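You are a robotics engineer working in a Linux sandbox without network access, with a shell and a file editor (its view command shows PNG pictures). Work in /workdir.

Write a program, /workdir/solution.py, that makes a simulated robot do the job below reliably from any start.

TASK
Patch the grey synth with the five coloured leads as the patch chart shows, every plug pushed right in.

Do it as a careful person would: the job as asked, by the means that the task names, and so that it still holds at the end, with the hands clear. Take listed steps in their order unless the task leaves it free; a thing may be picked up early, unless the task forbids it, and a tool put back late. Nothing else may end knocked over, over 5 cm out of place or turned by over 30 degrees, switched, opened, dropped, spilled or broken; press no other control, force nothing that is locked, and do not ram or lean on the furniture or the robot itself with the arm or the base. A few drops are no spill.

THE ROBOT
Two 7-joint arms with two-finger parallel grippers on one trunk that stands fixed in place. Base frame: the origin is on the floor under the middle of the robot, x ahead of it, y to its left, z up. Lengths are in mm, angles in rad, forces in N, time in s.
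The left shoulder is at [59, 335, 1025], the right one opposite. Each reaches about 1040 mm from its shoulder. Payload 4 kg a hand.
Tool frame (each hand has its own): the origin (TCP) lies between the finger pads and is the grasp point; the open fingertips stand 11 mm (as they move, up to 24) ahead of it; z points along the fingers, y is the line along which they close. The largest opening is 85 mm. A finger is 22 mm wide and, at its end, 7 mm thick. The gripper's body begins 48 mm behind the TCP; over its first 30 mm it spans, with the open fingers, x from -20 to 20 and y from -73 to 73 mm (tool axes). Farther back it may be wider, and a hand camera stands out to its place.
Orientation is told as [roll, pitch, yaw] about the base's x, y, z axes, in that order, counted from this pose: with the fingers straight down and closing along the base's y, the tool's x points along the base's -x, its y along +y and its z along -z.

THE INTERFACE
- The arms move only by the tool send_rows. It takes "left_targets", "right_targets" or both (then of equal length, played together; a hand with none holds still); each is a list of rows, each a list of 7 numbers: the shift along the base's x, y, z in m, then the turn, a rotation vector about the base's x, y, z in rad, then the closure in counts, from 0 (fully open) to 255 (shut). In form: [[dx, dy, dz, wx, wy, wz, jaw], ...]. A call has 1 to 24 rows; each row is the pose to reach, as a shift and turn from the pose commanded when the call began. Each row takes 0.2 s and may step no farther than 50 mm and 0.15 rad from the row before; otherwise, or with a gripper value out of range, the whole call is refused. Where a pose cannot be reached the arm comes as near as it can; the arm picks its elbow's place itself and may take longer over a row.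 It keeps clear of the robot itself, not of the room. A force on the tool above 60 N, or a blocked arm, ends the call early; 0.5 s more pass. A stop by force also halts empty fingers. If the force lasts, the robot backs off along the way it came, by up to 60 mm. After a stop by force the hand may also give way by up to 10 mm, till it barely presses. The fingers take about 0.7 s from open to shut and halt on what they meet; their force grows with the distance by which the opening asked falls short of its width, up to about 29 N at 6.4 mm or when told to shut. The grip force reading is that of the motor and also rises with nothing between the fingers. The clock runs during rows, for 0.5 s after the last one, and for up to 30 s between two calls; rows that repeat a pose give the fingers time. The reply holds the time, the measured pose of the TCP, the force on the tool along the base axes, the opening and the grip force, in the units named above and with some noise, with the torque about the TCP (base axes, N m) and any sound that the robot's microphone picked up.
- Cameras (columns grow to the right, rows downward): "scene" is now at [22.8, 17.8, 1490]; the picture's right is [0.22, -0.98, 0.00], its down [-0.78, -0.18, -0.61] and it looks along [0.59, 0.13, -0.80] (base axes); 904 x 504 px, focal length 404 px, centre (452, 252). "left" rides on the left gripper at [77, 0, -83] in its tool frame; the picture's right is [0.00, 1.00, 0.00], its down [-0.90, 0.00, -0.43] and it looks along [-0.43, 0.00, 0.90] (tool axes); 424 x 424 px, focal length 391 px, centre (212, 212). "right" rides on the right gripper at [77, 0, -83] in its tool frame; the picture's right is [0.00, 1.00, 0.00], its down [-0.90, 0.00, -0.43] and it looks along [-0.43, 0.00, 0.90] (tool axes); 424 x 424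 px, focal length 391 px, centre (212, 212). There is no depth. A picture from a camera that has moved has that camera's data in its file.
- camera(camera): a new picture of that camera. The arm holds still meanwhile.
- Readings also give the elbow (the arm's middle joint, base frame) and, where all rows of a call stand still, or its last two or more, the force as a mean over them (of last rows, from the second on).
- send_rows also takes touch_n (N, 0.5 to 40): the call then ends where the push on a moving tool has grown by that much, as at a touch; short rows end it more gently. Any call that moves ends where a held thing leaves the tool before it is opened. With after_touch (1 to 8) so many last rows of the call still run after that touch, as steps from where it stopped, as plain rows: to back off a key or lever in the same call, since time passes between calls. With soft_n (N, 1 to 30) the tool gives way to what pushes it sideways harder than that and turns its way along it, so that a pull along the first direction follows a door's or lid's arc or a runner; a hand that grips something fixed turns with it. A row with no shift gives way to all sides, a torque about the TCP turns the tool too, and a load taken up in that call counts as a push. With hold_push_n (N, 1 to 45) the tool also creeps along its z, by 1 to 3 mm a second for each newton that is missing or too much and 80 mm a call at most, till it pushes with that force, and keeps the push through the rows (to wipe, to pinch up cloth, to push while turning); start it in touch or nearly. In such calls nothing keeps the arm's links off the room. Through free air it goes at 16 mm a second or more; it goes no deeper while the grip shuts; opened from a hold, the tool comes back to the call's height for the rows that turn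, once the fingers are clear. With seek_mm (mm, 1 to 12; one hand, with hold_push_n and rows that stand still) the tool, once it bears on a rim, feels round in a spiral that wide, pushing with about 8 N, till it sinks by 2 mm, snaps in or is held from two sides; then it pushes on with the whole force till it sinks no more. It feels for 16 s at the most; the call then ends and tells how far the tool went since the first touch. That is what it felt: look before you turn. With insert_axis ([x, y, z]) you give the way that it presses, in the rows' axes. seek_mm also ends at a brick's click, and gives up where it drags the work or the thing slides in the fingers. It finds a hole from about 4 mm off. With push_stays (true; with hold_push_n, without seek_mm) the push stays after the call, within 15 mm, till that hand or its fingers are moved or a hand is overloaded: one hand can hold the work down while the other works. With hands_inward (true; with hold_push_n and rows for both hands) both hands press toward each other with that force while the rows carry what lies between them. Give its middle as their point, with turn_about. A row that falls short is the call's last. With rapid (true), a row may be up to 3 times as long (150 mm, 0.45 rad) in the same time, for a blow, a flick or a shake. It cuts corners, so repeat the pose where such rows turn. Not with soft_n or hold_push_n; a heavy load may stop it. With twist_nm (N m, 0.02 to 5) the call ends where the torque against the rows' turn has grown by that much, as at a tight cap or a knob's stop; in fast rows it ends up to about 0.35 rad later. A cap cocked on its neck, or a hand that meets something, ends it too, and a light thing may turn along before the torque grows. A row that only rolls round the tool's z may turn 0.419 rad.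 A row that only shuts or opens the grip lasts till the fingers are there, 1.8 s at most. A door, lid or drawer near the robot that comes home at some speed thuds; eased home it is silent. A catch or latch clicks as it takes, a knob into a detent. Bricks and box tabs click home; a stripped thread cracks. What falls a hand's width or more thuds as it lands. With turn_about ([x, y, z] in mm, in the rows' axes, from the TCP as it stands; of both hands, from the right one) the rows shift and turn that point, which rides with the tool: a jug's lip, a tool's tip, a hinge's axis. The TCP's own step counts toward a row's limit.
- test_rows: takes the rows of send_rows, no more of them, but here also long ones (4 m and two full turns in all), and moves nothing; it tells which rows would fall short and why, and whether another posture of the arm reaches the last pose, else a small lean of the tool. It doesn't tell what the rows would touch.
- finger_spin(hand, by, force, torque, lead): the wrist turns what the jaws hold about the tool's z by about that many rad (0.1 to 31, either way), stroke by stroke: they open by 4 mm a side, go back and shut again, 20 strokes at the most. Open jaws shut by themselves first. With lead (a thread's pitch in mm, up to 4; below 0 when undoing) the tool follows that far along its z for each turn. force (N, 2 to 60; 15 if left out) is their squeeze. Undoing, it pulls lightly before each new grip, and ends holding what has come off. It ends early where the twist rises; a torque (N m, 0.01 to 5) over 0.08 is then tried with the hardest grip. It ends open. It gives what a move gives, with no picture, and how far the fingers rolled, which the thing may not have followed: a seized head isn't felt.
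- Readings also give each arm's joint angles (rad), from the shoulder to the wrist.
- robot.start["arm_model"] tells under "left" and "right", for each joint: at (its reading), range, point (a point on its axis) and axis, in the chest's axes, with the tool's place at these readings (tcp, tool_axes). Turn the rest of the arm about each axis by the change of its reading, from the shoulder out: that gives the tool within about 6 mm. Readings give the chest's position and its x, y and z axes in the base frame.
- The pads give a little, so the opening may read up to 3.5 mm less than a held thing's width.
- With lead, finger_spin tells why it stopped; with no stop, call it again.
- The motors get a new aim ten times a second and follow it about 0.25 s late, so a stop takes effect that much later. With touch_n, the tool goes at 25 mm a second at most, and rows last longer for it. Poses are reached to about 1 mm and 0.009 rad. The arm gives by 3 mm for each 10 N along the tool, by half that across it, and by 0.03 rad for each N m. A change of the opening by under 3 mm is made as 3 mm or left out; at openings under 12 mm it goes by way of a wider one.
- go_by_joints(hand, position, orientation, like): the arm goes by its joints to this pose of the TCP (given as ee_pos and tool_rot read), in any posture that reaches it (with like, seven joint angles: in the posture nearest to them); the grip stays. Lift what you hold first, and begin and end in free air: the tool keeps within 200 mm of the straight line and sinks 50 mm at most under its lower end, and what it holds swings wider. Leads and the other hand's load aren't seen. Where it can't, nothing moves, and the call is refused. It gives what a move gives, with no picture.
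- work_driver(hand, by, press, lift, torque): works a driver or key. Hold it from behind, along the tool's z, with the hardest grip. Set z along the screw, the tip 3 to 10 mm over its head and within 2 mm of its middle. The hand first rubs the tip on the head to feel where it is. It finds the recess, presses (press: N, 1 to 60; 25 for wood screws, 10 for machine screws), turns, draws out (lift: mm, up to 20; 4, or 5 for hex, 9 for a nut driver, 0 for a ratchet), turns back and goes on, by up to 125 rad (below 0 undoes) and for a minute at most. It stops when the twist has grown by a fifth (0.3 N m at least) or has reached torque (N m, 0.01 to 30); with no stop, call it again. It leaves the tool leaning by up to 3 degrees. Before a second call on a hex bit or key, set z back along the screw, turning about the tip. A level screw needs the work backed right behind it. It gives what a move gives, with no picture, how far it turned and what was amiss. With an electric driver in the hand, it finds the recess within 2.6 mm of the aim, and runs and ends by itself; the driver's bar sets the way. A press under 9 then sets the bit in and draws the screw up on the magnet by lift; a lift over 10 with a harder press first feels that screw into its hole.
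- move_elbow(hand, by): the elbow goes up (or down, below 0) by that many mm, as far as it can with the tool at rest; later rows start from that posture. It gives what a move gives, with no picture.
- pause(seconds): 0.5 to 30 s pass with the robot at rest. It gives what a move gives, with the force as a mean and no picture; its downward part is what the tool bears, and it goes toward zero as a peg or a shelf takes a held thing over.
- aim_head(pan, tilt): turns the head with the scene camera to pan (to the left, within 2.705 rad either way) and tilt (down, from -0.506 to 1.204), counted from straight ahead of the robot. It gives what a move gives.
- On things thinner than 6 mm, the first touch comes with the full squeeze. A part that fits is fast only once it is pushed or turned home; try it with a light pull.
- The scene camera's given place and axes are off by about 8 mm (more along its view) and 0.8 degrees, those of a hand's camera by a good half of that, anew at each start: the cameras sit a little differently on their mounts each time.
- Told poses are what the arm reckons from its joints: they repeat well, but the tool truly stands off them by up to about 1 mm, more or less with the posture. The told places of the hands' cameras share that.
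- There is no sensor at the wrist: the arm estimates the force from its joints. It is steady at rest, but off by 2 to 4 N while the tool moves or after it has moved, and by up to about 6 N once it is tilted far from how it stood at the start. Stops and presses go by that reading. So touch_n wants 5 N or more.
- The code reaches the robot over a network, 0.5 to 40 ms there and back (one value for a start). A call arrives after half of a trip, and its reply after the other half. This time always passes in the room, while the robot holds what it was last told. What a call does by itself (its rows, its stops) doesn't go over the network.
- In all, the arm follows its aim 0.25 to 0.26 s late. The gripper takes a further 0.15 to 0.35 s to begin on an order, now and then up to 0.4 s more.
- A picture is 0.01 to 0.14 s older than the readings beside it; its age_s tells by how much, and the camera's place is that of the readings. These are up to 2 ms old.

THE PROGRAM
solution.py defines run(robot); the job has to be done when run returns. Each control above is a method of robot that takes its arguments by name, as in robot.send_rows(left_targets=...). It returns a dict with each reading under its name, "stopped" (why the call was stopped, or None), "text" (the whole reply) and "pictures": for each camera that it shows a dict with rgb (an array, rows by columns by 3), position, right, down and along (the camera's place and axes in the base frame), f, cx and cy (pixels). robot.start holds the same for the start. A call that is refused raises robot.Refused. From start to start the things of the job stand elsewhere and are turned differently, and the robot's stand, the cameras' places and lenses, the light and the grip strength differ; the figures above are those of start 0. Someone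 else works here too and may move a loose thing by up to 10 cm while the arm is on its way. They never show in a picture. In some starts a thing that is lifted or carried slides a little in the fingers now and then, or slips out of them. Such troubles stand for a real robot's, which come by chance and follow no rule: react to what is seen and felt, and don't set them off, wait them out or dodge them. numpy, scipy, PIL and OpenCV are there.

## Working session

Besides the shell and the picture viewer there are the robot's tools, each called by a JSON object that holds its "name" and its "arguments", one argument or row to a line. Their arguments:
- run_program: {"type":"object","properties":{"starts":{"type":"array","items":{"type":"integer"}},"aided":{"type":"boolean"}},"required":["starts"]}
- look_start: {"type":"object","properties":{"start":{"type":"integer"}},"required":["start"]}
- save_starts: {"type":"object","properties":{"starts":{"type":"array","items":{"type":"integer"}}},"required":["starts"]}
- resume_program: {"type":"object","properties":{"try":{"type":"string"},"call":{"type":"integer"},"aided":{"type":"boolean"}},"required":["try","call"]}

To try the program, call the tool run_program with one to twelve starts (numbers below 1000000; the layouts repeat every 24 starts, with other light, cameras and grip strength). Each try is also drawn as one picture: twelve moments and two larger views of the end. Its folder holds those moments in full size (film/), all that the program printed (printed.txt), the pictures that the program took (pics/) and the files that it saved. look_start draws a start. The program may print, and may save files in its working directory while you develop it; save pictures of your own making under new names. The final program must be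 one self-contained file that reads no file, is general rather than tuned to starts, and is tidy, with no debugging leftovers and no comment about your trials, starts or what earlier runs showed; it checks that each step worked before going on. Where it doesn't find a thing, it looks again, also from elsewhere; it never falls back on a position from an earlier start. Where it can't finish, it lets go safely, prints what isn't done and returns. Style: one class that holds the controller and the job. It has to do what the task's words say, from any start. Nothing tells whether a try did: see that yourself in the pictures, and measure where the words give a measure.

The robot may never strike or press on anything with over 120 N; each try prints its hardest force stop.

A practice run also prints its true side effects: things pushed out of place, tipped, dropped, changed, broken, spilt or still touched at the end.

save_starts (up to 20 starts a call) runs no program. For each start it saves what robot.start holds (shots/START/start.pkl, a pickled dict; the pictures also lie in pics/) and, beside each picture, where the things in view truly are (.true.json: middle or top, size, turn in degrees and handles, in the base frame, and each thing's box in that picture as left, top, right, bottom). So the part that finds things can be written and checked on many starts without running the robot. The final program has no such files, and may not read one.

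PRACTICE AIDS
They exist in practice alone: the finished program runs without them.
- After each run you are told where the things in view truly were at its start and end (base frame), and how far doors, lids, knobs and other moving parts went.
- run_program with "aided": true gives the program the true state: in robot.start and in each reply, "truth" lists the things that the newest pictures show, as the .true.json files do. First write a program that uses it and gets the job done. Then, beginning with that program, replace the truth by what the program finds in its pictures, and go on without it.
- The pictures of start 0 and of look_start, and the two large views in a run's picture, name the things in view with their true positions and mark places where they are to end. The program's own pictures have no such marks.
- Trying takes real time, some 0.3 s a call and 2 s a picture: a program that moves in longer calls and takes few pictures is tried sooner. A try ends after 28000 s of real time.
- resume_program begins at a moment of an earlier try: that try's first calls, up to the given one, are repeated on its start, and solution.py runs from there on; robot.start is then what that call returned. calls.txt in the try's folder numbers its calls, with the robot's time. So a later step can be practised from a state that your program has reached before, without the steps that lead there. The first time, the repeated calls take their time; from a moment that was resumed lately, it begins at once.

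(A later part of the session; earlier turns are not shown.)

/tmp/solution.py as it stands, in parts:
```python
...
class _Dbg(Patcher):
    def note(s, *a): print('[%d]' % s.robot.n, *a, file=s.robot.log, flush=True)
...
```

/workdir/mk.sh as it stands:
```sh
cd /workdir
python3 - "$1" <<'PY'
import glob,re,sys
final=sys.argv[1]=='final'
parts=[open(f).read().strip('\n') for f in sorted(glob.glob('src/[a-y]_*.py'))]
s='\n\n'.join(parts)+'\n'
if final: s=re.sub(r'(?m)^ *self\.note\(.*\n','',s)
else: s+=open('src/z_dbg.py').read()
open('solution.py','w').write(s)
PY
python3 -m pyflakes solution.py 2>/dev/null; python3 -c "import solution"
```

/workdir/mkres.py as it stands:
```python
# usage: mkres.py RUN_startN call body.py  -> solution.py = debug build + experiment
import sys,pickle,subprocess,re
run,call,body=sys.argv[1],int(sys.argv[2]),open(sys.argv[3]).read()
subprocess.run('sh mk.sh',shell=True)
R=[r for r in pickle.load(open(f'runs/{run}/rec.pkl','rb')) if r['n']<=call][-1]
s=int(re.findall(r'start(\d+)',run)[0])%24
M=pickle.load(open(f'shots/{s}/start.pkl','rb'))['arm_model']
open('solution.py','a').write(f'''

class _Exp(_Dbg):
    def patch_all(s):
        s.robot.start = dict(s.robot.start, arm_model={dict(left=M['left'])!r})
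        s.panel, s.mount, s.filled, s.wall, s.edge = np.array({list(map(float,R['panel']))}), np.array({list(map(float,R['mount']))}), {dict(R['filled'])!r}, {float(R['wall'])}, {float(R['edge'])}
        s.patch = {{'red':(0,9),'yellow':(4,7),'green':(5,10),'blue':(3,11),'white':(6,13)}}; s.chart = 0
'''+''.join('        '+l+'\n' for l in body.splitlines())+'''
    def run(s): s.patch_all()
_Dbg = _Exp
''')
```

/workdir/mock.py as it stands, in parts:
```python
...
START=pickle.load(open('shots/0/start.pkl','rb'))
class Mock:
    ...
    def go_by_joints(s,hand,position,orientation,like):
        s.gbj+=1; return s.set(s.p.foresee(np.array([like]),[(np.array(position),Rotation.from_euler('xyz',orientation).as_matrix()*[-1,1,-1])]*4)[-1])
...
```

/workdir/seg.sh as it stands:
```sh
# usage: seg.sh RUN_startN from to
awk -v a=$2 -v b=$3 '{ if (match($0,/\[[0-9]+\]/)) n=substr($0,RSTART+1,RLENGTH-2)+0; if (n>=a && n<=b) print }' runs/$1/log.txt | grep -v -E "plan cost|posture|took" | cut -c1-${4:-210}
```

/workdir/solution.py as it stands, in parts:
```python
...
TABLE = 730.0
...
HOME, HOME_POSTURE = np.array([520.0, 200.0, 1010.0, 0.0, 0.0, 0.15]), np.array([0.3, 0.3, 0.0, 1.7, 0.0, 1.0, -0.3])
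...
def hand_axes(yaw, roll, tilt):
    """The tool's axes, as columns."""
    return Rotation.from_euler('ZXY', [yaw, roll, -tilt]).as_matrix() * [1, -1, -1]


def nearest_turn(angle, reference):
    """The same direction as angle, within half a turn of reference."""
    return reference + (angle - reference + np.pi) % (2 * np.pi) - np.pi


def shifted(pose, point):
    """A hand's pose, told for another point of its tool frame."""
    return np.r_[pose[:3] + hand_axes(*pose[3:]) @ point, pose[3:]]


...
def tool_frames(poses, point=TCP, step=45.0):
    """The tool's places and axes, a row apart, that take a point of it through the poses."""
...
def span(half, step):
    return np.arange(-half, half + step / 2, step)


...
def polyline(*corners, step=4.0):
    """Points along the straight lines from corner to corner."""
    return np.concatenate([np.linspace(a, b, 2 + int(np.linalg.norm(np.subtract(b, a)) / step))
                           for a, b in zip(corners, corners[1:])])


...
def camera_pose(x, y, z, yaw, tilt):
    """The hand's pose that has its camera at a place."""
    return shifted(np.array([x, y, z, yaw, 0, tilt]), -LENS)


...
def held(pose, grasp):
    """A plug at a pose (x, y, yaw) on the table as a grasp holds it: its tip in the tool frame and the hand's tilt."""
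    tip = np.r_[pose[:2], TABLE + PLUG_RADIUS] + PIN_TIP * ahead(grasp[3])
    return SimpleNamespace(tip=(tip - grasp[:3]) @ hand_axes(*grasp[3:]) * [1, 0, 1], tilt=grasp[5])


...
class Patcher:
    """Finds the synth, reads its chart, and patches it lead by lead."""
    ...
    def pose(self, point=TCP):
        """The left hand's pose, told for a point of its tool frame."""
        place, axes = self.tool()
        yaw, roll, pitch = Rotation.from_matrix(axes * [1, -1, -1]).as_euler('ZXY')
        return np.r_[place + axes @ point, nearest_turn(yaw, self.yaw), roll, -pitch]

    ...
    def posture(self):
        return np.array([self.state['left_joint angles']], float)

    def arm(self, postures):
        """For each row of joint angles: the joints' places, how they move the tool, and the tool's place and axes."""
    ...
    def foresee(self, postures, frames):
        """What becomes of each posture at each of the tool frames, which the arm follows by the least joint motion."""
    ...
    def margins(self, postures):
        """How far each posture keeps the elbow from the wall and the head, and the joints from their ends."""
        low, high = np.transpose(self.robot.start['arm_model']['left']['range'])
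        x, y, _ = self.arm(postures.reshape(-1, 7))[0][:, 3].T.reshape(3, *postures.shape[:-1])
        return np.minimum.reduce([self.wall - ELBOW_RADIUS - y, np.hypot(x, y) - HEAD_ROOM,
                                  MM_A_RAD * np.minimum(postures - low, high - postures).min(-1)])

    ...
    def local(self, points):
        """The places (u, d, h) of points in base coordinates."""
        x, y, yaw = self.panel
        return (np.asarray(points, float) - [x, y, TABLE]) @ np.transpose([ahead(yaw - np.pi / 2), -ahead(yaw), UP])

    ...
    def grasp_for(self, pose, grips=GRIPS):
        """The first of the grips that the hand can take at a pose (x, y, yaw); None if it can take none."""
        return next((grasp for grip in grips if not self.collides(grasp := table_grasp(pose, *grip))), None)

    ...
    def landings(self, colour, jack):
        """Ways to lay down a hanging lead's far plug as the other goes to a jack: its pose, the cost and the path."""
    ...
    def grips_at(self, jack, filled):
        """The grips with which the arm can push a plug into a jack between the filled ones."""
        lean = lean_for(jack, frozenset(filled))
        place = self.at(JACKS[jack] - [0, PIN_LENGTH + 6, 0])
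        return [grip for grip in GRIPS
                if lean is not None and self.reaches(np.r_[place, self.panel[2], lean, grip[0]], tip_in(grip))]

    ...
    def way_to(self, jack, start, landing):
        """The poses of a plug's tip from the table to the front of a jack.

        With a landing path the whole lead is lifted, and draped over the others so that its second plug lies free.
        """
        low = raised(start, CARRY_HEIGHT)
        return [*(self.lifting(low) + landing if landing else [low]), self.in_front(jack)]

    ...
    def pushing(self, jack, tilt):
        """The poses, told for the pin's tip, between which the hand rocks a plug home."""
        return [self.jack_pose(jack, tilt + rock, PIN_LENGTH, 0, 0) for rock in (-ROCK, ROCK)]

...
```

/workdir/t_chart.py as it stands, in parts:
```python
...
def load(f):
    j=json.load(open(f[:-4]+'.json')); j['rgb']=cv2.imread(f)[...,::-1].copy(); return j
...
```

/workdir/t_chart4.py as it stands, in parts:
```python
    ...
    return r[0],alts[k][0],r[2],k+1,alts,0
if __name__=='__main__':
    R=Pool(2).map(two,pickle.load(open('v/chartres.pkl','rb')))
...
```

```bash
cd /workdir && cat runs/066_start792006/pics/452_left.json | head -c 700; echo; cat > body.py <<'EOF'
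s.note('posture', s.posture()[0], 'pose', s.pose(), 'elbow', s.state['left_elbow'], 'margin', s.margins(s.posture()), 'width', s.state['left_grip_width'])
s.note('range', np.array(s.robot.start['arm_model']['left']['range']).T)
s.note(s.state['text'])
EOF
python3 mkres.py 067_start792006 440 body.py; tail -n 12 solution.py | cut -c1-260
```

```text
{"position": [531.9, 266.2, 960.3], "right": [-0.3613, -0.9324, -0.0], "down": [-0.9282, 0.3597, 0.0957], "along": [-0.0892, 0.0345, -0.9954], "f": 391.0, "cx": 212.0, "cy": 212.0, "age_s": 0.039}

class _Exp(_Dbg):
    def patch_all(s):
        s.robot.start = dict(s.robot.start, arm_model={'left': {'at': [0.12217, 0.24435, 0.4763, 1.40988, -0.11118, 1.5139, -2.79375], 'range': [[-3.05433, 3.05433], [-2.19911, 2.19911], [-3.05433, 3.05433], [0.03491, 2.53073], [-3.05433, 3.05433], [-2.04204, 
        s.panel, s.mount, s.filled, s.wall, s.edge = np.array([618.3009770181537, 125.86187972654848, -0.07363837208882706]), np.array([-5.070757782458206, 3.796412960302865, 2.0617789323915154, -0.00386838337614577, 0.011319095001655063, 0.003578217092431413]
        s.patch = {'red':(0,9),'yellow':(4,7),'green':(5,10),'blue':(3,11),'white':(6,13)}; s.chart = 0
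        s.note('posture', s.posture()[0], 'pose', s.pose(), 'elbow', s.state['left_elbow'], 'margin', s.margins(s.posture()), 'width', s.state['left_grip_width'])
        s.note('range', np.array(s.robot.start['arm_model']['left']['range']).T)
        s.note(s.state['text'])

    def run(s): s.patch_all()
_Dbg = _Exp
```

{"name": "resume_program", "arguments": {
  "try": "066_start792006",
  "call": 430
}}

```text
start 792006: the program ran to its end; ended at 906 s after 0 calls; force stops 0; side effects: patch red lead b is still touched; picture: runs/068_start792006/film.png
truly, at the start (base frame, mm): green patch lead middle [517.0, 470.0, 733.0]; green plug middle [606.0, 439.0, 736.0], turned -122.0 degrees; green plug middle [583.0, 403.0, 736.0], turned -122.0 degrees; red patch lead middle [460.0, 318.0, 733.0]; red plug middle [553.0, 306.0, 736.0], turned -111.0 degrees; red plug middle [538.0, 266.0, 736.0], turned -111.0 degrees; white patch lead middle [462.0, 134.0, 733.0]; white plug middle [545.0, 176.0, 736.0], turned -76.0 degrees; white plug middle [556.0, 135.0, 736.0], turned -76.0 degrees; yellow patch lead middle [440.0, 48.0, 733.0]; yellow plug middle [527.0, 86.0, 736.0], turned -79.0 degrees; yellow plug middle [534.0, 45.0, 736.0], turned -79.0 degrees; blue patch lead middle [556.0, -84.0, 733.0]; blue plug middle [649.0, -71.0, 736.0], turned -95.0 degrees; blue plug middle [645.0, -112.0, 736.0], turned -95.0 degrees; black piano key middle [477.0, -646.0, 744.0], turned -93.0 degrees
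truly, at the end (base frame, mm): green patch lead middle [517.0, 94.0, 762.0]; green plug middle [604.0, 119.0, 767.0], turned -94.0 degrees; green plug middle [600.0, 62.0, 802.0], turned -94.0 degrees; red patch lead middle [453.0, 299.0, 941.0]; red plug middle [450.0, 312.0, 782.0], turned 72.0 degrees; red plug middle [512.0, 296.0, 1068.0], turned -99.0 degrees; white patch lead middle [511.0, 17.0, 774.0]; white plug middle [596.0, 5.0, 767.0], turned -94.0 degrees; white plug middle [598.0, 24.0, 802.0], turned 86.0 degrees; yellow patch lead middle [524.0, 167.0, 769.0]; yellow plug middle [612.0, 233.0, 767.0], turned -93.0 degrees; yellow plug middle [603.0, 100.0, 802.0], turned -94.0 degrees; blue patch lead middle [518.0, 116.0, 763.0]; blue plug middle [602.0, 81.0, 767.0], turned 86.0 degrees; blue plug middle [606.0, 138.0, 802.0], turned -94.0 degrees; patch synth middle [666.0, 124.0, 780.0], turned -94.0 degrees
filled 7 time 905.9 attempts 0
```

```bash
cd /workdir && cp final_065.py solution.py; cat runs/068_start792006/log.txt | cut -c1-260; nproc; uptime
```

```text
[0] posture [-1.15  0.42 -1.69  1.79 -2.43 -1.05  2.58] pose [ 501.7   296.2  1087.8    -0.15    0.06    0.45] elbow [117.9, 487.1, 1411.1] margin [-33.64] width 12.1
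[0] range [[-3.05 -2.2  -3.05  0.03 -3.05 -2.04 -3.05]
 [ 3.05  2.2   3.05  2.53  3.05  2.04  3.05]]
[0] time_s: 905.9
left_ee_pos: [501.7, 296.2, 1087.8]
left_tool_rot: [-0.066, 0.449, 2.962]
left_wrist_force: [1.4, 0.5, 2.5]
left_torque: [0.01, 0.29, -0.08]
left_grip_width: 12.1
left_gripper_force: 38.8
left_joint angles: [-1.145, 0.424, -1.689, 1.792, -2.429, -1.054, 2.585]
left_elbow: [117.9, 487.1, 1411.1]
right_ee_pos: [379.4, -401.3, 1119.5]
right_tool_rot: [0.002, 0.002, 0.0]
right_wrist_force: [-1.4, 0.2, 0.6]
right_torque: [-0.14, -0.24, 0.08]
right_grip_width: 85.2
right_gripper_force: 0.1
right_joint angles: [0.393, 0.021, 0.635, 1.606, -0.012, 1.52, -2.899]
right_elbow: [74.0, -331.1, 1444.9]
the left upper arm leant on something, up to 21 N
chest position: [-0.5, -0.7, 1024.5]
chest axes: [[1.0, 0.0, 0.0004], [0.0, 1.0, 0.0009], [-0.0004, -0.0009, 1.0]]
head pan, tilt: [0.25, 0.85]
hardest press of base, trunk or arm so far: 55 N
stops so far: 1
[0] end 905.9 real 0 elbow 0 7
2
 09:08:25 up 18:57,  0 users,  load average: 0.00, 0.00, 0.00
```

```bash
cd /workdir && cat mock.py | head -40; echo ----; cat t_post.py | head -30; echo ----; for r in 057 058 060 064 067; do cat runs/${r}_*/log.txt; done | grep -E " posture " | awk '{a=$3; b=$5; m=(b>a)?b:a; print m}' | sort -n | awk '{v[NR]=$1} END {print NR; for(i=1;i<=25;i++) printf "%s ", v[i]; print ""; print v[int(NR*.05)], v[int(NR*.1)], v[int(NR*.25)], v[int(NR*.5)]}'; for r in 057 058 060 064 067; do grep -H -E "MISPRED|JOINTS OFF|leant" runs/${r}_*/log.txt; done | cut -c1-220 | head -20
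```

```text
import pickle,glob,re,sys,time,io,numpy as np,rec,t_plan,solution
from solution import *
START=pickle.load(open('shots/0/start.pkl','rb'))
class Mock:
    class Refused(Exception): pass
    def __init__(s,p): s.p=p; s.start=START; s.n=0; s.log=io.StringIO(); s.gbj=0; s.worst=999
    def set(s,q):
        p=s.p; j,_,tcp,tool=p.arm(q); st=dict(p.state)
        st.update({'left_joint angles':q[0].tolist(),'left_ee_pos':tcp[0],'left_tool_rot':Rotation.from_matrix(tool[0]*[-1,1,-1]).as_euler('xyz'),'left_elbow':j[0,3].round().tolist(),'stopped':None,'text':'','left_grip_width':12}); s.n+=1; return st
    def send_rows(s,left_targets,**k):
        p=s.p; a,A=p.tool(); c=p.foresee(p.posture(),[(a+1000*np.array(r[:3]),Rotation.from_rotvec(r[3:6]).as_matrix()@A) for r in left_targets]); s.worst=min(s.worst,p.margins(c).min()); return s.set(c[-1])
    def go_by_joints(s,hand,position,orientation,like):
        s.gbj+=1; return s.set(s.p.foresee(np.array([like]),[(np.array(position),Rotation.from_euler('xyz',orientation).as_matrix()*[-1,1,-1])]*4)[-1])
def layouts(only=()):
    best={}
    for f in sorted(glob.glob('runs/01[2-9]*/rec.pkl')+glob.glob('runs/0[2-9]*/rec.pkl')):
        if glob.glob(f.replace('rec.pkl','map*.png')) and 'resum' not in f: best.setdefault(int(re.findall(r'start(\d+)',f)[0])%24,[]).append(f.split('/')[1])
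    for s in sorted(best):
        if only and str(s) not in only: continue
        for run in best[s][::-1]:
            R=rec.load(run); n=min(int(re.findall(r'map(\d+)',f)[0]) for f in glob.glob(f'runs/{run}/map*.png')); ns=[k for k in R if k<=n][-3:]
            if len(ns)==3 and not R[ns[-1]]['filled']: break
        o=sys.stdout; sys.stdout=io.StringIO(); p=t_plan.build(R,ns); sys.stdout=o
        del p.look_from; p.robot=Mock(p); p.look=lambda *a:None
        p.state=p.robot.go_by_joints('left',HOME[:3],Rotation.from_matrix(hand_axes(*HOME[3:])*[-1,1,-1]).as_euler('xyz'),HOME_POSTURE)
        yield s,p
----
from mock import *
for s,p in layouts(sys.argv[1:]):
    t=time.time(); bad=[]; res=[]
    def go(name,pose,*then):
        ok=p.fly(pose,*then); e=p.ease(p.posture(),tool_frames([pose,*then]))[0] if then else 99
        if then and e<20:
            F=tool_frames([pose,*then]); c=p.foresee(p.posture(),F)[:,0]; m=p.margins(c); w=200*np.abs(c[:,5]); k=np.minimum(m,w).argmin(); el=p.arm(c[k:k+1])[0][0,3]
            name+=' %s@%d/%d z%d t%.1f'%('J6' if w[k]<m[k] else 'wall' if abs(p.wall-75-el[1]-m[k])<1 else 'head' if abs(np.hypot(*el[:2])-170-m[k])<1 else 'lim',k,len(F),F[k][0][2],np.arccos(-F[k][1][2,2]))
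        ok2=p.travel(*then) if then and ok else True
        if then: res.append(round(e))
        if not ok or not ok2 or e<15: bad.append(f'{name} {int(ok)}{int(ok2)} {e:.0f}')
    go('park',np.array([360,340,1120,0,0,0.]))
    go('v0',camera_pose(*p.at([0,150,340]),p.panel[2],.78))
    for u,turn in ((-70,0),(0,-.5),(0,.5),(70,0)): go('v',camera_pose(*p.at([u,110,215]),p.panel[2]/2+turn,.78))
    go('chart',camera_pose(p.panel[0]-110,p.panel[1],TABLE+430,0,1.05))
    def survey():
        pl=p.at([(-190,90,370),(0,120,370),(190,90,370)]); pl[:,1]=np.clip(pl[:,1],-150,p.wall-110)
        for x in pl[::1 if p.pose()[1]>p.panel[1] else -1]: go('sv',camera_pose(*x,0,.52))
    def move(name,pose,jack,landing):
        grasp=p.grasp_for(pose,p.grips_at(jack,p.filled))
        if grasp is None: pass; return
        tip=held(pose,grasp).tip; start=shifted(grasp,tip); way=p.lifting(start); way=way+landing if landing else way[:1]
        way=[start,*way,p.facing(JACKS[jack,0],50,105,float(os.environ.get('FT',.61))),p.jack_pose(jack,grasp[5],-14,0,105-JACKS[jack,2]),p.jack_pose(jack,grasp[5],14,0,0)]
        st=(*pose[:2],TABLE+230,nearest_turn(pose[2]),.35)
        if not p.reaches(camera_pose(*st)): st=(max(pose[0],450),np.clip(pose[1],-130,p.wall-70),TABLE+230,0,.2)
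        go(name,camera_pose(*st),*[shifted(w,-tip) for w in way]); p.jaw=0; p.let_go()
    import os
    for c in ('white','green','blue','red','yellow'):
        plugs=p.loose_plugs(c); a,b=p.patch[c][::-1]
        L=sorted([l for l in p.landings(c,a) if (p.local([*l[0][:2],0])[0]>JACKS[a,0])==(JACKS[b,0]>JACKS[a,0])],key=lambda l:l[1])
----
835
-27 -19 -13 -4 -4 -4 -4 -3 -3 1 1 1 1 1 1 2 3 3 5 5 5 7 7 8 11 
17 31 52 62
runs/057_start288068/log.txt:   [2] JOINTS OFF [2.09 0.   1.69 1.57 0.   1.57 2.55] [ 0.05 -0.18 -0.19 -0.    0.18  0.02 -0.24]
runs/057_start288068/log.txt:   [4] JOINTS OFF [-1.   -0.02 -0.93  1.63 -0.02  1.52  0.07] [ 0.22 -0.    0.21  0.    0.   -0.   -0.01]
runs/057_start500008/log.txt:   [4] JOINTS OFF [-1.   -0.02 -0.93  1.63 -0.01  1.52  0.07] [ 0.22 -0.    0.22  0.01 -0.   -0.    0.  ]
runs/057_start500008/log.txt:   [8] JOINTS OFF [ 0.53  0.01 -0.3   2.2   1.07  0.63 -1.63] [-0.38  0.02 -0.39 -0.01  0.02  0.02 -0.01]
runs/057_start500008/log.txt:[69]    MISPREDICTED [-0.21  0.06 -0.21  2.14  0.03  0.42 -0.02] [-0.62  0.09 -0.65  2.13  0.15  0.42 -0.14]
runs/057_start500008/log.txt:[141]    MISPREDICTED [-0.09  0.06 -0.09  2.15  0.01  0.42  0.  ] [-0.47  0.08 -0.49  2.13  0.09  0.42 -0.08]
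runs/057_start500008/log.txt:[177]    MISPREDICTED [ 0.3   0.05  0.33  2.16 -0.07  0.42  0.07] [-0.07  0.06 -0.06  2.15  0.    0.41  0.01]
runs/057_start500008/log.txt:[222]    MISPREDICTED [ 0.3   0.05  0.33  2.16 -0.06  0.42  0.07] [-0.05  0.06 -0.04  2.15 -0.01  0.41  0.01]
runs/057_start500008/log.txt:[296]    MISPREDICTED [ 0.41  0.16 -0.26  2.04  0.63  0.62 -1.12] [ 0.8   0.14  0.18  2.06  0.52  0.57 -1.02]
runs/057_start500008/log.txt:[334]    MISPREDICTED [ 0.3   0.05  0.32  2.16 -0.06  0.42  0.07] [-0.07  0.06 -0.07  2.14  0.    0.43  0.  ]
runs/057_start500008/log.txt:[421]    MISPREDICTED [ 0.22  0.55 -0.12  2.42 -0.53 -0.54  0.23] [ 1.11  0.86  1.19  2.45 -2.27  0.72  1.79]
runs/057_start500019/log.txt:   [4] JOINTS OFF [-1.   -0.02 -0.93  1.63 -0.01  1.52  0.07] [ 0.23 -0.    0.22  0.01 -0.   -0.   -0.01]
runs/057_start500019/log.txt:   [8] JOINTS OFF [-0.15  0.01 -0.86  2.21  1.06  0.44 -1.42] [-0.18  0.01 -0.17 -0.    0.   -0.    0.01]
runs/057_start500019/log.txt:[28]    MISPREDICTED [-0.28  0.18 -0.4   2.02  0.27  0.45 -0.3 ] [-0.57  0.23 -0.74  2.01  0.47  0.48 -0.49]
runs/057_start500021/log.txt:   [4] JOINTS OFF [-1.   -0.02 -0.93  1.63 -0.01  1.52  0.07] [ 0.24 -0.01  0.24  0.01 -0.   -0.   -0.  ]
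runs/057_start500022/log.txt:   [4] JOINTS OFF [-1.   -0.02 -0.93  1.63 -0.01  1.52  0.07] [ 0.24 -0.    0.23  0.01 -0.   -0.   -0.01]
runs/057_start500022/log.txt:   [8] JOINTS OFF [-0.13 -0.02 -0.91  2.22  1.05  0.54 -1.54] [-0.19  0.01 -0.19 -0.01 -0.01  0.01  0.01]
runs/057_start500022/log.txt:[30]    MISPREDICTED [ 0.58  0.16 -0.07  2.03  0.58  0.6  -1.07] [ 0.92  0.15  0.32  2.04  0.48  0.57 -0.98]
runs/057_start500022/log.txt:[109]    MISPREDICTED [ 0.12  0.11  0.12  2.09 -0.02  0.42  0.01] [-0.17  0.12 -0.21  2.08  0.1   0.43 -0.11]
runs/057_start500022/log.txt:[185]    MISPREDICTED [ 0.22  0.11  0.22  2.09 -0.05  0.42  0.04] [-0.07  0.12 -0.1   2.08  0.05  0.42 -0.06]
```

```bash
cd /workdir && for d in runs/06[1-6]_*; do python3 - $d <<'EOF'
import sys,re
L=[l.split() for l in open(sys.argv[1]+'/calls.txt')]
run=0;best=[]
k=[i for i,l in enumerate(L) if l[3]=='go_by_joints' and i>4 and float(l[1])-float(L[i-1][1])<2.0]
m=max([sum(1 for j in k if i<=j<i+15) for i in k],default=0)
p=open(sys.argv[1]+'/printed.txt').read().strip()
if m>=5 or 'held' in p: print(sys.argv[1],len(k),m,repr(p))
EOF
done; d=$(ls -d runs/06*_start720021); awk '{printf "%s %s %s; ", $1,$2,substr($4,1,4)}' $d/calls.txt | cut -c1-9000
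```

```text
runs/061_start720002 7 7 ''
runs/062_start720016 17 9 ''
runs/062_start720021 27 8 'The hand was held up on its way.\nThe hand was held up on its way.'
runs/065_start768016 13 6 ''
runs/066_start792006 33 12 'The hand was held up on its way.\nThe hand was held up on its way.\nThe hand was held up on its way.'
runs/066_start792010 9 8 ''
1 3.9 send; 2 6.5 go_b; 3 14.3 go_b; 4 18.2 go_b; 5 19.8 send; 6 21.1 aim_; 7 21.1 came; 8 26.4 go_b; 9 27.9 send; 10 28.0 came; 11 34.2 go_b; 12 36.0 send; 13 36.0 came; 14 38.3 send; 15 40.9 send; 16 40.9 came; 17 42.4 send; 18 52.5 go_b; 19 54.2 send; 20 54.2 came; 21 55.8 send; 22 58.1 send; 23 58.1 came; 24 60.6 send; 25 62.7 send; 26 62.7 came; 27 65.0 send; 28 65.0 came; 29 68.0 send; 30 68.0 came; 31 70.4 send; 32 70.4 came; 33 77.9 go_b; 34 79.4 send; 35 79.4 came; 36 83.7 go_b; 37 85.4 send; 38 85.4 came; 39 87.5 send; 40 89.8 send; 41 90.8 send; 42 91.7 send; 43 93.4 send; 44 94.9 send; 45 95.8 send; 46 99.8 send; 47 111.0 send; 48 112.0 go_b; 49 115.4 send; 50 117.9 send; 51 118.7 go_b; 52 119.4 send; 53 120.5 go_b; 54 121.3 go_b; 55 122.1 go_b; 56 123.2 send; 57 124.3 go_b; 58 125.1 go_b; 59 126.4 send; 60 127.3 send; 61 128.4 go_b; 62 129.5 send; 63 136.8 go_b; 64 138.3 send; 65 138.3 came; 66 140.6 send; 67 140.7 came; 68 144.5 go_b; 69 146.0 send; 70 146.0 came; 71 149.2 send; 72 149.2 came; 73 151.2 send; 74 153.5 send; 75 154.4 send; 76 155.3 send; 77 157.0 send; 78 158.4 send; 79 159.3 send; 80 163.0 send; 81 174.3 send; 82 183.0 send; 83 185.8 send; 84 191.8 send; 85 198.9 send; 86 198.9 came; 87 200.3 go_b; 88 202.6 send; 89 206.0 send; 90 207.6 send; 91 208.5 send; 92 209.4 send; 93 211.3 send; 94 212.8 send; 95 216.7 send; 96 218.0 send; 97 221.9 send; 98 223.3 send; 99 224.6 send; 100 225.9 send; 101 226.8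 send; 102 228.7 send; 103 233.0 go_b; 104 234.5 send; 105 234.5 came; 106 236.8 send; 107 236.8 came; 108 239.2 send; 109 239.2 came; 110 243.2 send; 111 243.2 came; 112 245.3 send; 113 247.7 send; 114 249.4 send; 115 250.7 send; 116 251.6 send; 117 255.7 send; 118 263.4 send; 119 264.3 send; 120 264.3 came; 121 265.6 go_b; 122 266.7 go_b; 123 267.8 go_b; 124 270.1 send; 125 272.1 send; 126 273.6 send; 127 274.6 send; 128 275.5 send; 129 277.4 send; 130 278.9 send; 131 280.0 send; 132 280.9 send; 133 281.8 send; 134 283.8 send; 135 285.3 send; 136 289.2 send; 137 290.5 send; 138 294.4 send; 139 295.7 send; 140 299.6 send; 141 301.0 send; 142 302.3 send; 143 305.2 send; 144 306.1 send; 145 307.6 send; 146 309.5 send; 147 313.3 go_b; 148 314.9 send; 149 314.9 came; 150 317.2 send; 151 317.2 came; 152 319.6 send; 153 319.6 came; 154 324.2 go_b; 155 326.0 send; 156 326.0 came; 157 328.2 send; 158 331.3 send; 159 332.2 send; 160 333.1 send; 161 334.9 send; 162 336.0 send; 163 337.3 send; 164 338.2 send; 165 339.4 send; 166 343.9 send; 167 348.8 send; 168 350.1 send; 169 351.0 send; 170 352.9 send; 171 355.1 send; 172 355.1 came; 173 357.4 send; 174 357.4 came; 175 360.4 go_b; 176 361.9 send; 177 361.9 came; 178 366.9 send; 179 366.9 came; 180 369.2 send; 181 371.5 send; 182 372.4 send; 183 373.4 send; 184 375.1 send; 185 376.4 send; 186 377.3 send; 187 381.0 send; 188 382.3 go_b; 189 383.4 go_b; 190 384.5 go_b; 191 394.3 send; 192 396.2 send; 193 398.4 send; 194 401.2 send; 195 406.3 send; 196 412.9 send; 197 412.9 came; 198 414.2 go_b; 199 415.4 go_b; 200 417.7 send; 201 421.1 send; 202 422.6 send; 203 424.6 send; 204 426.1 send; 205 430.0 send; 206 431.3 send; 207 435.2 send; 208 436.6 send; 209 440.5 send; 210 441.8 send; 211 443.9 send; 212 444.8 send; 213 446.8 send; 214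 447.9 send; 215 450.2 send; 216 450.2 came; 217 452.6 send; 218 452.6 came; 219 455.5 go_b; 220 457.0 send; 221 457.1 came; 222 462.3 go_b; 223 463.9 send; 224 465.4 send; 225 468.3 send; 226 469.6 send; 227 470.5 send; 228 471.8 send; 229 473.1 send; 230 474.5 send; 231 475.8 send; 232 477.1 send; 233 478.4 send; 234 479.7 send; 235 481.0 send; 236 484.3 send; 237 485.5 send; 238 497.0 send; 239 506.1 send; 240 508.9 send; 241 514.4 send; 242 521.2 send; 243 521.2 came; 244 523.6 send; 245 527.0 send; 246 528.6 send; 247 529.5 send; 248 530.4 send; 249 532.3 send; 250 533.8 send; 251 537.8 send; 252 539.1 send; 253 543.0 send; 254 544.3 send; 255 545.6 send; 256 546.9 send; 257 547.8 send; 258 549.8 send; 259 552.1 send; 260 552.1 came; 261 554.4 send; 262 554.5 came; 263 558.8 go_b; 264 560.3 send; 265 560.3 came; 266 563.8 send; 267 563.8 came; 268 565.7 send; 269 568.0 send; 270 568.9 send; 271 569.8 send; 272 571.5 send; 273 572.9 send; 274 573.8 send; 275 577.9 send; 276 586.8 send; 277 588.9 send; 278 589.0 came; 279 590.4 go_b; 280 591.5 go_b; 281 592.7 go_b; 282 593.8 go_b; 283 596.1 send; 284 598.1 send; 285 599.7 send; 286 600.6 send; 287 601.5 send; 288 603.4 send; 289 604.9 send; 290 608.8 send; 291 610.1 send; 292 614.1 send; 293 615.4 send; 294 616.7 send; 295 618.8 send; 296 619.8 send; 297 621.3 send; 298 623.6 send; 299 623.6 came; 300 626.0 send; 301 626.0 came; 302 628.3 send; 303 628.4 came; 304 632.6 send; 305 632.6 came; 306 634.8 send; 307 637.1 send; 308 638.0 send; 309 638.9 send; 310 640.6 send; 311 642.0 send; 312 642.9 send; 313 646.6 send; 314 658.4 send; 315 670.7 send; 316 675.9 send; 317 678.7 send; 318 684.4 send; 319 691.2 send; 320 691.2 came; 321 692.4 go_b; 322 695.3 send; 323 698.7 send; 324 700.2 send; 325 701.2 send; 326 702.1 send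; 327 704.0 send; 328 705.5 send; 329 709.4 send; 330 710.7 send; 331 714.7 send; 332 716.0 send; 333 717.3 send; 334 719.4 send; 335 720.4 send; 336 722.7 send; 337 725.0 send; 338 725.0 came; 339 727.4 send; 340 727.4 came; 341 729.7 send; 342 729.7 came; 343 733.3 go_b; 344 735.0 send; 345 735.0 came; 346 736.9 send; 347 739.2 send; 348 740.1 send; 349 741.0 send; 350 742.7 send; 351 744.0 send; 352 745.0 send; 353 749.0 send; 354 755.7 send; 355 755.7 came; 356 758.1 send; 357 760.1 send; 358 761.6 send; 359 762.5 send; 360 763.4 send; 361 765.4 send; 362 766.9 send; 363 770.8 send; 364 772.1 send; 365 776.0 send; 366 777.3 send; 367 778.4 send; 368 779.8 send; 369 780.7 send; 370 782.2 send; 371 784.0 go_b; 372 785.5 send; 373 785.6 came; 374 787.9 send; 375 787.9 came; 376 790.3 send; 377 790.3 came; 378 792.8 send; 379 792.8 came; 380 795.1 send; 381 797.4 send; 382 798.3 send; 383 800.1 send; 384 801.6 send; 385 802.5 send; 386 806.2 send; 387 817.9 send; 388 830.2 send; 389 833.7 send; 390 836.5 send; 391 842.1 send; 392 848.9 send; 393 849.0 came; 394 850.2 go_b; 395 852.5 send; 396 854.5 send; 397 856.0 send; 398 856.9 send; 399 857.8 send; 400 859.7 send; 401 861.2 send; 402 865.1 send; 403 866.5 send; 404 870.4 send; 405 871.7 send; 406 875.6 send; 407 876.7 send; 408 878.9 send; 409 879.8 send; 410 881.3 send; 411 885.6 go_b; 412 887.1 send; 413 887.1 came; 414 889.5 send; 415 889.5 came; 416 891.8 send; 417 891.8 came; 418 896.2 send; 419 896.2 came; 420 898.3 send; 421 900.6 send; 422 901.5 send; 423 902.5 send; 424 904.2 send; 425 905.5 send; 426 906.4 send; 427 910.5 send; 428 915.5 send; 429 915.5 came; 430 918.0 send; 431 921.3 send; 432 922.8 send; 433 923.8 send; 434 924.7 send; 435 926.6 send; 436 928.1 send; 437 932.0 send; 438 933.4 send; 439 937.3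 send; 440 938.6 send; 441 942.5 send; 442 943.6 send; 443 946.3 send; 444 947.2 send; 445 949.1 send; 446 951.4 send; 447 951.4 came; 448 953.8 send; 449 953.8 came; 450 956.2 send; 451 956.2 came; 452 960.0 send; 453 960.0 came; 454 962.5 send; 455 965.0 send; 456 965.9 send; 457 966.9 send; 458 968.6 send; 459 969.7 send; 460 971.0 send; 461 971.9 send; 462 973.1 send; 463 974.0 send; 464 980.3 send; 465 981.6 send; 466 982.5 send; 467 984.4 send; 468 987.1 send; 469 987.2 came; 470 989.5 send; 471 989.5 came; 472 991.9 send; 473 991.9 came; 474 995.5 send; 475 995.6 came; 476 997.5 send; 477 1000.0 send; 478 1000.9 send; 479 1001.9 send; 480 1003.6 send; 481 1004.9 send; 482 1005.8 send; 483 1009.5 send; 484 1021.2 send; 485 1025.7 send; 486 1028.5 send; 487 1033.3 send; 488 1039.5 send; 489 1039.5 came; 490 1040.8 go_b; 491 1042.1 go_b; 492 1045.0 send; 493 1048.5 send; 494 1050.0 send; 495 1050.9 send; 496 1051.8 send; 497 1053.7 send; 498 1055.2 send; 499 1059.2 send; 500 1060.5 send; 501 1064.4 send; 502 1065.7 send; 503 1069.6 send; 504 1070.7 send; 505 1072.0 send; 506 1073.0 send; 507 1075.3 send; 508 1077.6 send; 509 1077.6 came; 510 1080.0 send; 511 1080.0 came; 512 1083.0 go_b; 513 1084.5 send; 514 1084.5 came; 515 1089.5 send; 516 1089.5 came; 517 1091.3 send; 518 1093.7 send; 519 1094.6 send; 520 1095.5 send; 521 1097.2 send; 522 1098.7 send; 523 1099.7 send; 524 1103.7 send; 525 1108.7 send; 526 1108.7 came; 527 1110.0 go_b; 528 1112.3 send; 529 1114.3 send; 530 1115.8 send; 531 1117.7 send; 532 1119.2 send; 533 1123.2 send; 534 1124.5 send; 535 1128.4 send; 536 1129.7 send; 537 1133.6 send; 538 1134.7 send; 539 1136.0 send; 540 1136.9 send; 541 1138.5 send; 542 1143.7 go_b; 543 1145.5 send; 544 1145.5 came; 545 1147.2 send; 546 1149.3 send; 547 1149.3 came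; 548 1150.9 send; 549 1153.0 send; 550 1153.0 came; 551 1155.1 send; 552 1161.2 go_b; 553 1162.7 send; 
```

```bash
cd /workdir && sh mk.sh && cat > t_stuck.py <<'EOF'
from mock import *
from solution import _Dbg
class R0: start=START
def make(panel,wall,filled={}):
    p=Patcher(R0); p.note=lambda *a,**k:None if k.get('quiet') else print(*a)
    p.robot=Mock(p); p.panel=np.array(panel); p.wall=wall; p.edge=344; p.filled=dict(filled)
    p.patch={'red':(0,9),'yellow':(4,7),'green':(5,10),'blue':(3,11),'white':(6,13)}
    corner=np.round(p.panel[:2])-[400,450]; z=np.zeros((900,620),np.float32)
    p.map=SimpleNamespace(corner=corner,layers={'foreign':z},slant=z+1)
    p.state=p.robot.go_by_joints('left',HOME[:3],Rotation.from_matrix(hand_axes(*HOME[3:])*[-1,1,-1]).as_euler('xyz'),HOME_POSTURE)
    return p
def why(p,q,F):
    c=p.foresee(q[None],F)[:,0]; low,high=np.transpose(START['arm_model']['left']['range']); el=p.arm(c)[0][:,3]
    M=np.c_[p.wall-75-el[:,1],np.hypot(*el[:,:2].T)-170,200*np.minimum(c-low,high-c),200*np.abs(c[:,5])]
    k,j=np.unravel_index(M.argmin(),M.shape); return round(M.min()),['wall','head','j1','j2','j3','j4','j5','j6','j7','straight'][j],f'{k}/{len(F)}',c[k].round(2)
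if __name__=='__main__':
    p=make([618.3,125.86,-0.0736],528,{3:'blue',11:'blue',5:'green',10:'green',6:'white',13:'white',4:'yellow',7:'yellow'})
    pose=np.array([538,266,-0.367]); jack=9
    grasp=p.grasp_for(pose,p.grips_at(jack,p.filled)); hold=held(pose,grasp)
    landing=min(p.landings('red',jack),key=lambda l:abs(p.local(l[2][0][:3])-[-223,105,360]).sum())[2]
    way=p.way_to(jack,shifted(grasp,hold.tip),landing)+p.pushing(jack,hold.tilt)
    st=camera_pose(*grasp[:2],TABLE+230,grasp[3],.35); then=[grasp,*(shifted(w,-hold.tip) for w in way)]
    F=tool_frames([st,*then]); print([len(tool_frames([st,*then[:k+1]])) for k in range(len(then))]); print(np.array(then))
    guesses=HOME_POSTURE+np.outer(span(1.8,0.3),[0.7,0,1,0,-0.3,0,0])
    Q=p.foresee(guesses,tool_frames([HOME]*3+[st]*3))[-1]
    Q=nearest_turn(np.r_[Q,Q*[1,1,1,1,1,-1,1]+np.pi*np.array([0,0,0,0,1,0,1])],0)
    for q in Q: print(q.round(2),*why(p,q,F))
EOF
python3 t_stuck.py; cp final_065.py solution.py
```

```text
[4, 6, 12, 15, 17, 20, 24, 30, 32]
[[ 530.84  268.75  756.34   -0.37    0.      0.26]
 [ 527.25  270.13  836.51   -0.37    0.      0.5 ]
 [ 489.33  258.92 1101.51    0.      0.      0.5 ]
 [ 491.54  358.31 1101.51   -0.07    0.      0.5 ]
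 [ 490.8   348.34 1044.51   -0.07    0.      0.5 ]
 [ 511.09  249.58  966.51   -0.07    0.      0.5 ]
 [ 528.18  161.08  849.55   -0.07    0.      0.42]
 [ 602.12  167.02  787.77   -0.07   -0.52    0.19]
 [ 599.1   164.81  783.57   -0.07   -0.52    0.33]]
[-0.5   0.5  -0.69  2.16  0.76  0.31 -0.41] -82 wall 29/32 [-0.55  1.14 -1.03  1.66  0.72  0.56 -0.56]
[-0.5   0.5  -0.69  2.16  0.77  0.31 -0.41] -82 wall 29/32 [-0.54  1.14 -1.03  1.66  0.72  0.56 -0.56]
[-0.53  0.52 -0.74  2.16  0.83  0.33 -0.48] -92 wall 29/32 [-0.57  1.18 -1.09  1.66  0.83  0.6  -0.63]
[-0.46  0.49 -0.64  2.16  0.68  0.29 -0.33] -81 wall 29/32 [-0.54  1.14 -1.02  1.66  0.71  0.56 -0.55]
[-0.36  0.45 -0.5   2.17  0.44  0.25 -0.1 ] -68 wall 29/32 [-0.52  1.1  -0.95  1.66  0.59  0.52 -0.45]
[-0.26  0.43 -0.36  2.17  0.17  0.23  0.16] -46 wall 29/32 [-0.47  1.04 -0.84  1.66  0.36  0.48 -0.27]
[-0.15  0.41 -0.22  2.17 -0.11  0.23  0.43] -18 wall 31/32 [-0.41  0.95 -0.68  1.83  0.02  0.17  0.02]
[-0.03  0.4  -0.07  2.18 -0.37  0.25  0.69] 5 wall 31/32 [-0.35  0.91 -0.57  1.84 -0.48  0.19  0.48]
[ 0.1   0.4   0.1   2.18 -0.61  0.28  0.92] 12 straight 4/32 [-0.05  0.61 -0.14  2.13 -0.69  0.06  1.  ]
[ 0.23  0.4   0.28  2.19 -0.8   0.33  1.11] -82 wall 29/32 [ 2.53 -1.14  2.09  1.71  0.76  0.56 -0.56]
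[ 0.35  0.42  0.44  2.19 -0.93  0.38  1.23] -79 wall 29/32 [ 2.54 -1.13  2.1   1.71  0.73  0.55 -0.54]
[ 0.38  0.42  0.47  2.19 -0.95  0.39  1.25] -105 wall 29/32 [-0.59  1.23 -1.17  1.66 -2.2  -0.66  2.42]
[ 0.32  0.41  0.4   2.19 -0.9   0.36  1.2 ] -89 wall 29/32 [ 2.52 -1.17  2.05  1.71  0.82  0.59 -0.61]
[-0.5   0.5  -0.69  2.16 -2.38 -0.31  2.74] -90 j7 14/32 [-1.14 -0.04 -0.94  1.83 -3.35 -0.87  3.5 ]
[-0.5   0.5  -0.69  2.16 -2.38 -0.31  2.73] -90 j7 14/32 [-1.14 -0.04 -0.94  1.83 -3.35 -0.87  3.5 ]
[-0.53  0.52 -0.74  2.16 -2.31 -0.33  2.67] -92 wall 29/32 [-0.57  1.18 -1.09  1.66 -2.31 -0.6   2.5 ]
[-0.46  0.49 -0.64  2.16 -2.46 -0.29  2.81] -88 j7 14/32 [-1.08 -0.04 -0.89  1.83 -3.35 -0.86  3.5 ]
[-0.36  0.45 -0.5   2.17 -2.71 -0.25  3.05] -81 j7 14/32 [-0.68 -0.04 -0.51  1.83 -3.32 -0.86  3.46]
[-0.26  0.43 -0.36  2.17 -2.97 -0.23 -2.98] -199 j7 23/32 [ 0.46  0.5   0.04  2.05 -2.56 -0.23 -4.05]
[-0.15  0.41 -0.22  2.17  3.03 -0.23 -2.71] -122 j7 23/32 [ 0.6   0.51  0.22  2.05  3.32 -0.2  -3.66]
[-0.03  0.4  -0.07  2.18  2.77 -0.25 -2.45] -87 j7 11/32 [ 0.63 -0.05  0.37  1.85  3.33 -0.86 -3.49]
[ 0.1   0.4   0.1   2.18  2.53 -0.28 -2.22] -96 j7 11/32 [ 0.98 -0.07  0.68  1.86  3.38 -0.87 -3.53]
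[ 0.23  0.4   0.28  2.19  2.34 -0.33 -2.04] -283 j7 23/32 [ 3.23 -0.53  2.76  2.06  4.25 -0.36 -4.47]
[ 0.35  0.42  0.44  2.19  2.21 -0.38 -1.91] -93 wall 29/32 [-0.57  1.18 -1.09  1.66  0.83  0.6  -0.64]
[ 0.38  0.42  0.47  2.19  2.19 -0.39 -1.89] -98 wall 29/32 [-0.58  1.2  -1.12  1.66  0.88  0.62 -0.67]
[ 0.32  0.41  0.4   2.19  2.24 -0.36 -1.94] -295 j7 23/32 [ 3.17 -0.55  2.67  2.06  4.32 -0.4  -4.53]
```

```bash
cd /workdir && python3 - <<'EOF'
import glob,re,numpy as np
n=0
for f in sorted(glob.glob('runs/04[5-9]*/log.txt')+glob.glob('runs/0[56]*/log.txt')):
    last='';lp='';k0=0
    n+=1
    for l in open(f):
        m=re.match(r'\[(\d+)\]',l)
        if '==' in l or 'shut' in l or 'inspect' in l or 'loose' in l or ' push' in l: last=l.strip()[:34]
        if ' posture ' in l: lp=l.strip()
        if 'MISPRED' in l:
            a,b=[np.array(x.split(),float) for x in re.findall(r'\[([-\d. ]+)\]',l)[1:]]
            if abs(a[4]-b[4])>0.7: print(f[5:-8],m[1],'|',last,'|',re.sub(' +',' ',lp),a,b)
        if 'leant' in l or 'stalled' in l: print(f[5:-8],l.strip()[:150],'|',last)
print(n)
EOF
python3 - <<'EOF'
import json,glob
for f in sorted(glob.glob('/workdir/runs/062_start720021/pics/*left.json'))[9:13]:
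    j=json.load(open(f)); print(f[-13:],j['position'],j['right'])
EOF
grep -h panel /workdir/runs/05[78]_*/log.txt | cut -c1-120 | head -30
```

```text
045_start264001 [352]    stalled [ 1.6 -2.3  2.3] 2.3 | [338] == white lay
045_start264001 [375]  ['the left upper arm leant on something, up to 24 N'] | [338] == white lay
045_start264001 [504]    stalled [ 0.  -2.9  1. ] 19.9 | [501] inspect b3:1.8 b11:1.2 g10:1
049_start288010 12 |  | [7] posture 43 -> 56 [ 0.08  0.41 -1.06  1.93  1.24  1.27 -2.02] [-1.35 -0.58 -1.72  1.92  0.03  0.58 -0.93]
049_start288068 [2]  ['the left upper arm leant on something, up to 34 N'] | 
049_start288068 [3] stopped (left hand): the arm was blocked (upper arm on something outside); the commanded pose is now the measu ['the left upper arm leant on somet | 
057_start500008 421 | [416]  push 19.5 [15.17  0.39 -1.0 | [420] posture 21 -> 18 [ 0.22  0.55 -0.12  2.42 -0.53 -0.54  0.23] [ 1.11  0.86  1.19  2.45 -2.27  0.72  1.79]
058_start600006 [311]    stalled [ 2.4 -0.2  1.3] 12.1 | [308] shut 12.1
058_start600020 [358]    stalled [-0.3  0.2  0.4] 0.0 | [354] shut 11.9
058_start600020 [444]    stalled [ 2.9 -3.5 -0.4] 11.9 | [442] shut 11.9
059_start600020 [12]    stalled [-2.3 -0.1  0.7] 0.0 | 
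060_start624016 [513]    stalled [-0.2  1.5  1.7] 11.6 | [378] shut 12.0
068_start792006 the left upper arm leant on something, up to 21 N | 
73
042_left.json [591.0, 246.7, 1101.0] [0.0025, -1.0, 0.0015]
046_left.json [685.6, 415.0, 1100.4] [-0.0011, -1.0, -0.0001]
050_left.json [550.8, 320.9, 960.1] [-0.2035, -0.9791, -0.0025]
083_left.json [684.8, 414.3, 1100.1] [0.0044, -1.0, -0.0041]
[28] panel [710.97 155.58   0.03] [-2.15  1.67 -3.67 -0.   -0.    0.  ] wall 492 edge 388 {'red': (0, 9), 'yellow': (4, 
[26] panel [611.13 143.97   0.03] [ 1.13 -3.95  3.54  0.    0.   -0.01] wall 502 edge 337 {'red': (0, 9), 'yellow': (4, 
[27] panel [621.82 106.91  -0.16] [-3.51 -1.55 -0.36 -0.   -0.   -0.  ] wall 489 edge 344 {'red': (0, 9), 'yellow': (4, 
[26] panel [719.26 141.68  -0.17] [ 5.99  2.76  4.95  0.   -0.01  0.  ] wall 484 edge 395 {'red': (0, 9), 'yellow': (4, 
[26] panel [617.55 127.62  -0.07] [-1.31 -0.02  1.68  0.   -0.    0.  ] wall 538 edge 343 {'red': (0, 9), 'yellow': (4, 
[27] panel [710.48 131.72  -0.18] [-0.23 -4.89 -4.38  0.    0.   -0.  ] wall 490 edge 391 {'red': (0, 9), 'yellow': (4, 
[24] panel [664.5  116.53   0.01] [-3.61 -3.2  -3.79 -0.    0.01  0.01] wall 491 edge 393 {'red': (0, 9), 'yellow': (4, 
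[28] panel [698.66 152.48   0.08] [ 2.54 -2.18 13.11 -0.   -0.    0.  ] wall 494 edge 389 {'red': (0, 9), 'yellow': (4, 
[25] panel [676.57 168.34   0.19] [ 4.53 -2.89 -5.72  0.   -0.01 -0.  ] wall 588 edge 394 {'red': (0, 9), 'yellow': (4, 
[26] panel [713.81 203.33  -0.13] [-2.19 -4.7   5.84  0.    0.01 -0.  ] wall 589 edge 395 {'red': (0, 9), 'yellow': (4, 
[25] panel [679.96 100.32  -0.16] [-1.85 -1.84  2.2  -0.01 -0.01 -0.  ] wall 494 edge 397 {'red': (0, 9), 'yellow': (4, 
[24] panel [660.15 131.89  -0.02] [ 0.15 -2.85  0.36  0.    0.01  0.01] wall 484 edge 396 {'red': (0, 9), 'yellow': (4, 
[26] panel [719.14 141.74  -0.17] [ 5.86  2.88  4.97  0.   -0.01  0.  ] wall 486 edge 396 {'red': (0, 9), 'yellow': (4, 
[26] panel [713.81 203.19  -0.13] [-2.12 -4.78  6.16  0.    0.01 -0.  ] wall 589 edge 393 {'red': (0, 9), 'yellow': (4, 
[26] panel [621.62 108.61  -0.16] [-0.87  1.46 -0.25 -0.    0.01 -0.01] wall 491 edge 344 {'red': (0, 9), 'yellow': (4, 
[26] panel [672.54 128.99  -0.07] [-0.12  0.18  2.38 -0.01 -0.01 -0.01] wall 489 edge 343 {'red': (0, 9), 'yellow': (4, 
[26] panel [719.7  143.14  -0.17] [-2.25  1.63 -2.84  0.    0.    0.  ] wall 495 edge 390 {'red': (0, 9), 'yellow': (4, 
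[25] panel [617.71 127.16  -0.07] [-1.22 -1.52  9.35 -0.    0.   -0.01] wall 531 edge 345 {'red': (0, 9), 'yellow': (4, 
[27] panel [624.65 186.03  -0.15] [-4.55  1.86 -9.58 -0.   -0.01  0.  ] wall 584 edge 345 {'red': (0, 9), 'yellow': (4, 
[27] panel [662.14 245.31  -0.07] [-2.79 -1.15  1.75  0.    0.01  0.  ] wall 603 edge 336 {'red': (0, 9), 'yellow': (4, 
[26] panel [710.92 129.64  -0.19] [ 3.9   1.77  0.79 -0.   -0.    0.  ] wall 484 edge 400 {'red': (0, 9), 'yellow': (4, 
[26] panel [602.28 103.87  -0.03] [-6.03 -1.64  4.02 -0.   -0.    0.01] wall 488 edge 344 {'red': (0, 9), 'yellow': (4, 
[26] panel [711.91 155.42   0.03] [ 4.31  3.28  8.59  0.   -0.    0.01] wall 493 edge 388 {'red': (0, 9), 'yellow': (4, 
[26] panel [706.28 277.52  -0.31] [-2.95 -4.75 10.74  0.    0.    0.  ] wall 582 edge 400 {'red': (0, 9), 'yellow': (4, 
```

```bash
cd /workdir && sh seg.sh 058_start600006 296 322 230; echo; awk '/\[29[0-9]\]|\[30[0-9]\]/' runs/058_start600006/log.txt | grep posture; echo; sh seg.sh 058_start600020 432 452 230;  echo; sh seg.sh 060_start624016 495 520 230; cat t_ik2.py | head -40
```

```text
[300] loose R(-132, 89, -17) R(-173, 77, -17) Y(27, 162, -45) Y(-91, 135, -8)
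[300] == yellow 7 (-91, 135, -8) room 47 landing [ 89. 105. 360.]
[303] close [((-91, 134, -8), 1.0, 47), ((27, 162, -45), 0.96, 4)] 1
[306] down [-0.2  -0.05  0.16  0.    0.    0.  ] [1.7 0.5 1.9]
[308] shut 12.1
[310]    elbow 47 -> 47 0
[311]    elbow 44 -> 44 0
[311]    stalled [ 2.4 -0.2  1.3] 12.1

[300]    posture 4 -> 13

[433] loose R(158, 113, -50)
[433] == red 0 (158, 113, -50) room 16 landing None
[435] close [((159, 113, -50), 0.92, 14)] 1
[440] down [-0.12  0.05 -0.44  0.    0.    0.  ] [-0.5  0.5  0.6]
[442] shut 11.9
   [444] stopped in row 12 (left hand): the force on the tool changed by as much as was asked; the commanded pose now l []
[444]    NOT ARRIVED [653.13 277.21 835.     0.03   0.     0.42] [637.92 106.77 830.8   -0.45  -0.     0.35] [ 0.31  0.65 -0.05  1.7  -0.02  0.45  0.12] [305.1, 258.0, 1359.1]
[444]    stalled [ 2.9 -3.5 -0.4] 11.9

[497]  probe 0.0 -6.0 0.26 [ 1.67 -0.45 -6.28] [-11.   -0.4   3.4] roll 0.0
[502]  probe -3.6 4.0 0.26 [ 2.51 -2.47  4.47] [-10.7   0.1   3.6] roll 0.0
[507]  probe 3.6 4.0 0.26 [2.39 3.38 4.64] [-9.3 -1.2  3.6] roll 0.0
   [513] stopped in row 3 (left hand): the force on the tool changed by as much as was asked; the commanded pose now li []
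[513]    NOT ARRIVED [417.52 236.96 740.     1.81  -0.     0.26] [418.09 237.17 745.11   1.81  -0.01   0.25] [ 0.52  0.73  0.06  1.92  0.25  0.67 -2.49] [306.0, 196.0, 1338.9]
[513]    stalled [-0.2  1.5  1.7] 11.6
from t_ik import *
D=[]
for run in ('010_start1','010_start13','010_start8'):
    R=rec.load(run); K=[k for k in R if k<(160 if run=='010_start1' else 220)]
    for a,b in zip(K,K[1:]):
        if b-a in (2,3): D.append((R[a]['state'],R[b]['state']))
D=[d for d in D if d[1]['left_elbow'][1]<420]
print(len(D))
for W in ([1]*7,[1,1,1,1,1,1,.7],[1,1,1,1,1,1,.5],[1,1,1,1,.8,.8,.8],[1,1,1,1,.6,.6,.6],[1,1,1,1,1,1,1.4]):
    E=[]
    for s,e in D[::2]:
        R1=Ro.from_euler('xyz',e['left_tool_rot']).as_matrix()*[-1,1,-1]
        q1=follow(np.array(s['left_joint angles']),np.array(e['left_ee_pos']),R1,n=12,W=np.array(W))
        E.append(np.linalg.norm(fk(q1)[0][3]-e['left_elbow']))
    print(W,np.mean(E).round(1),np.max(E).round(1))
```

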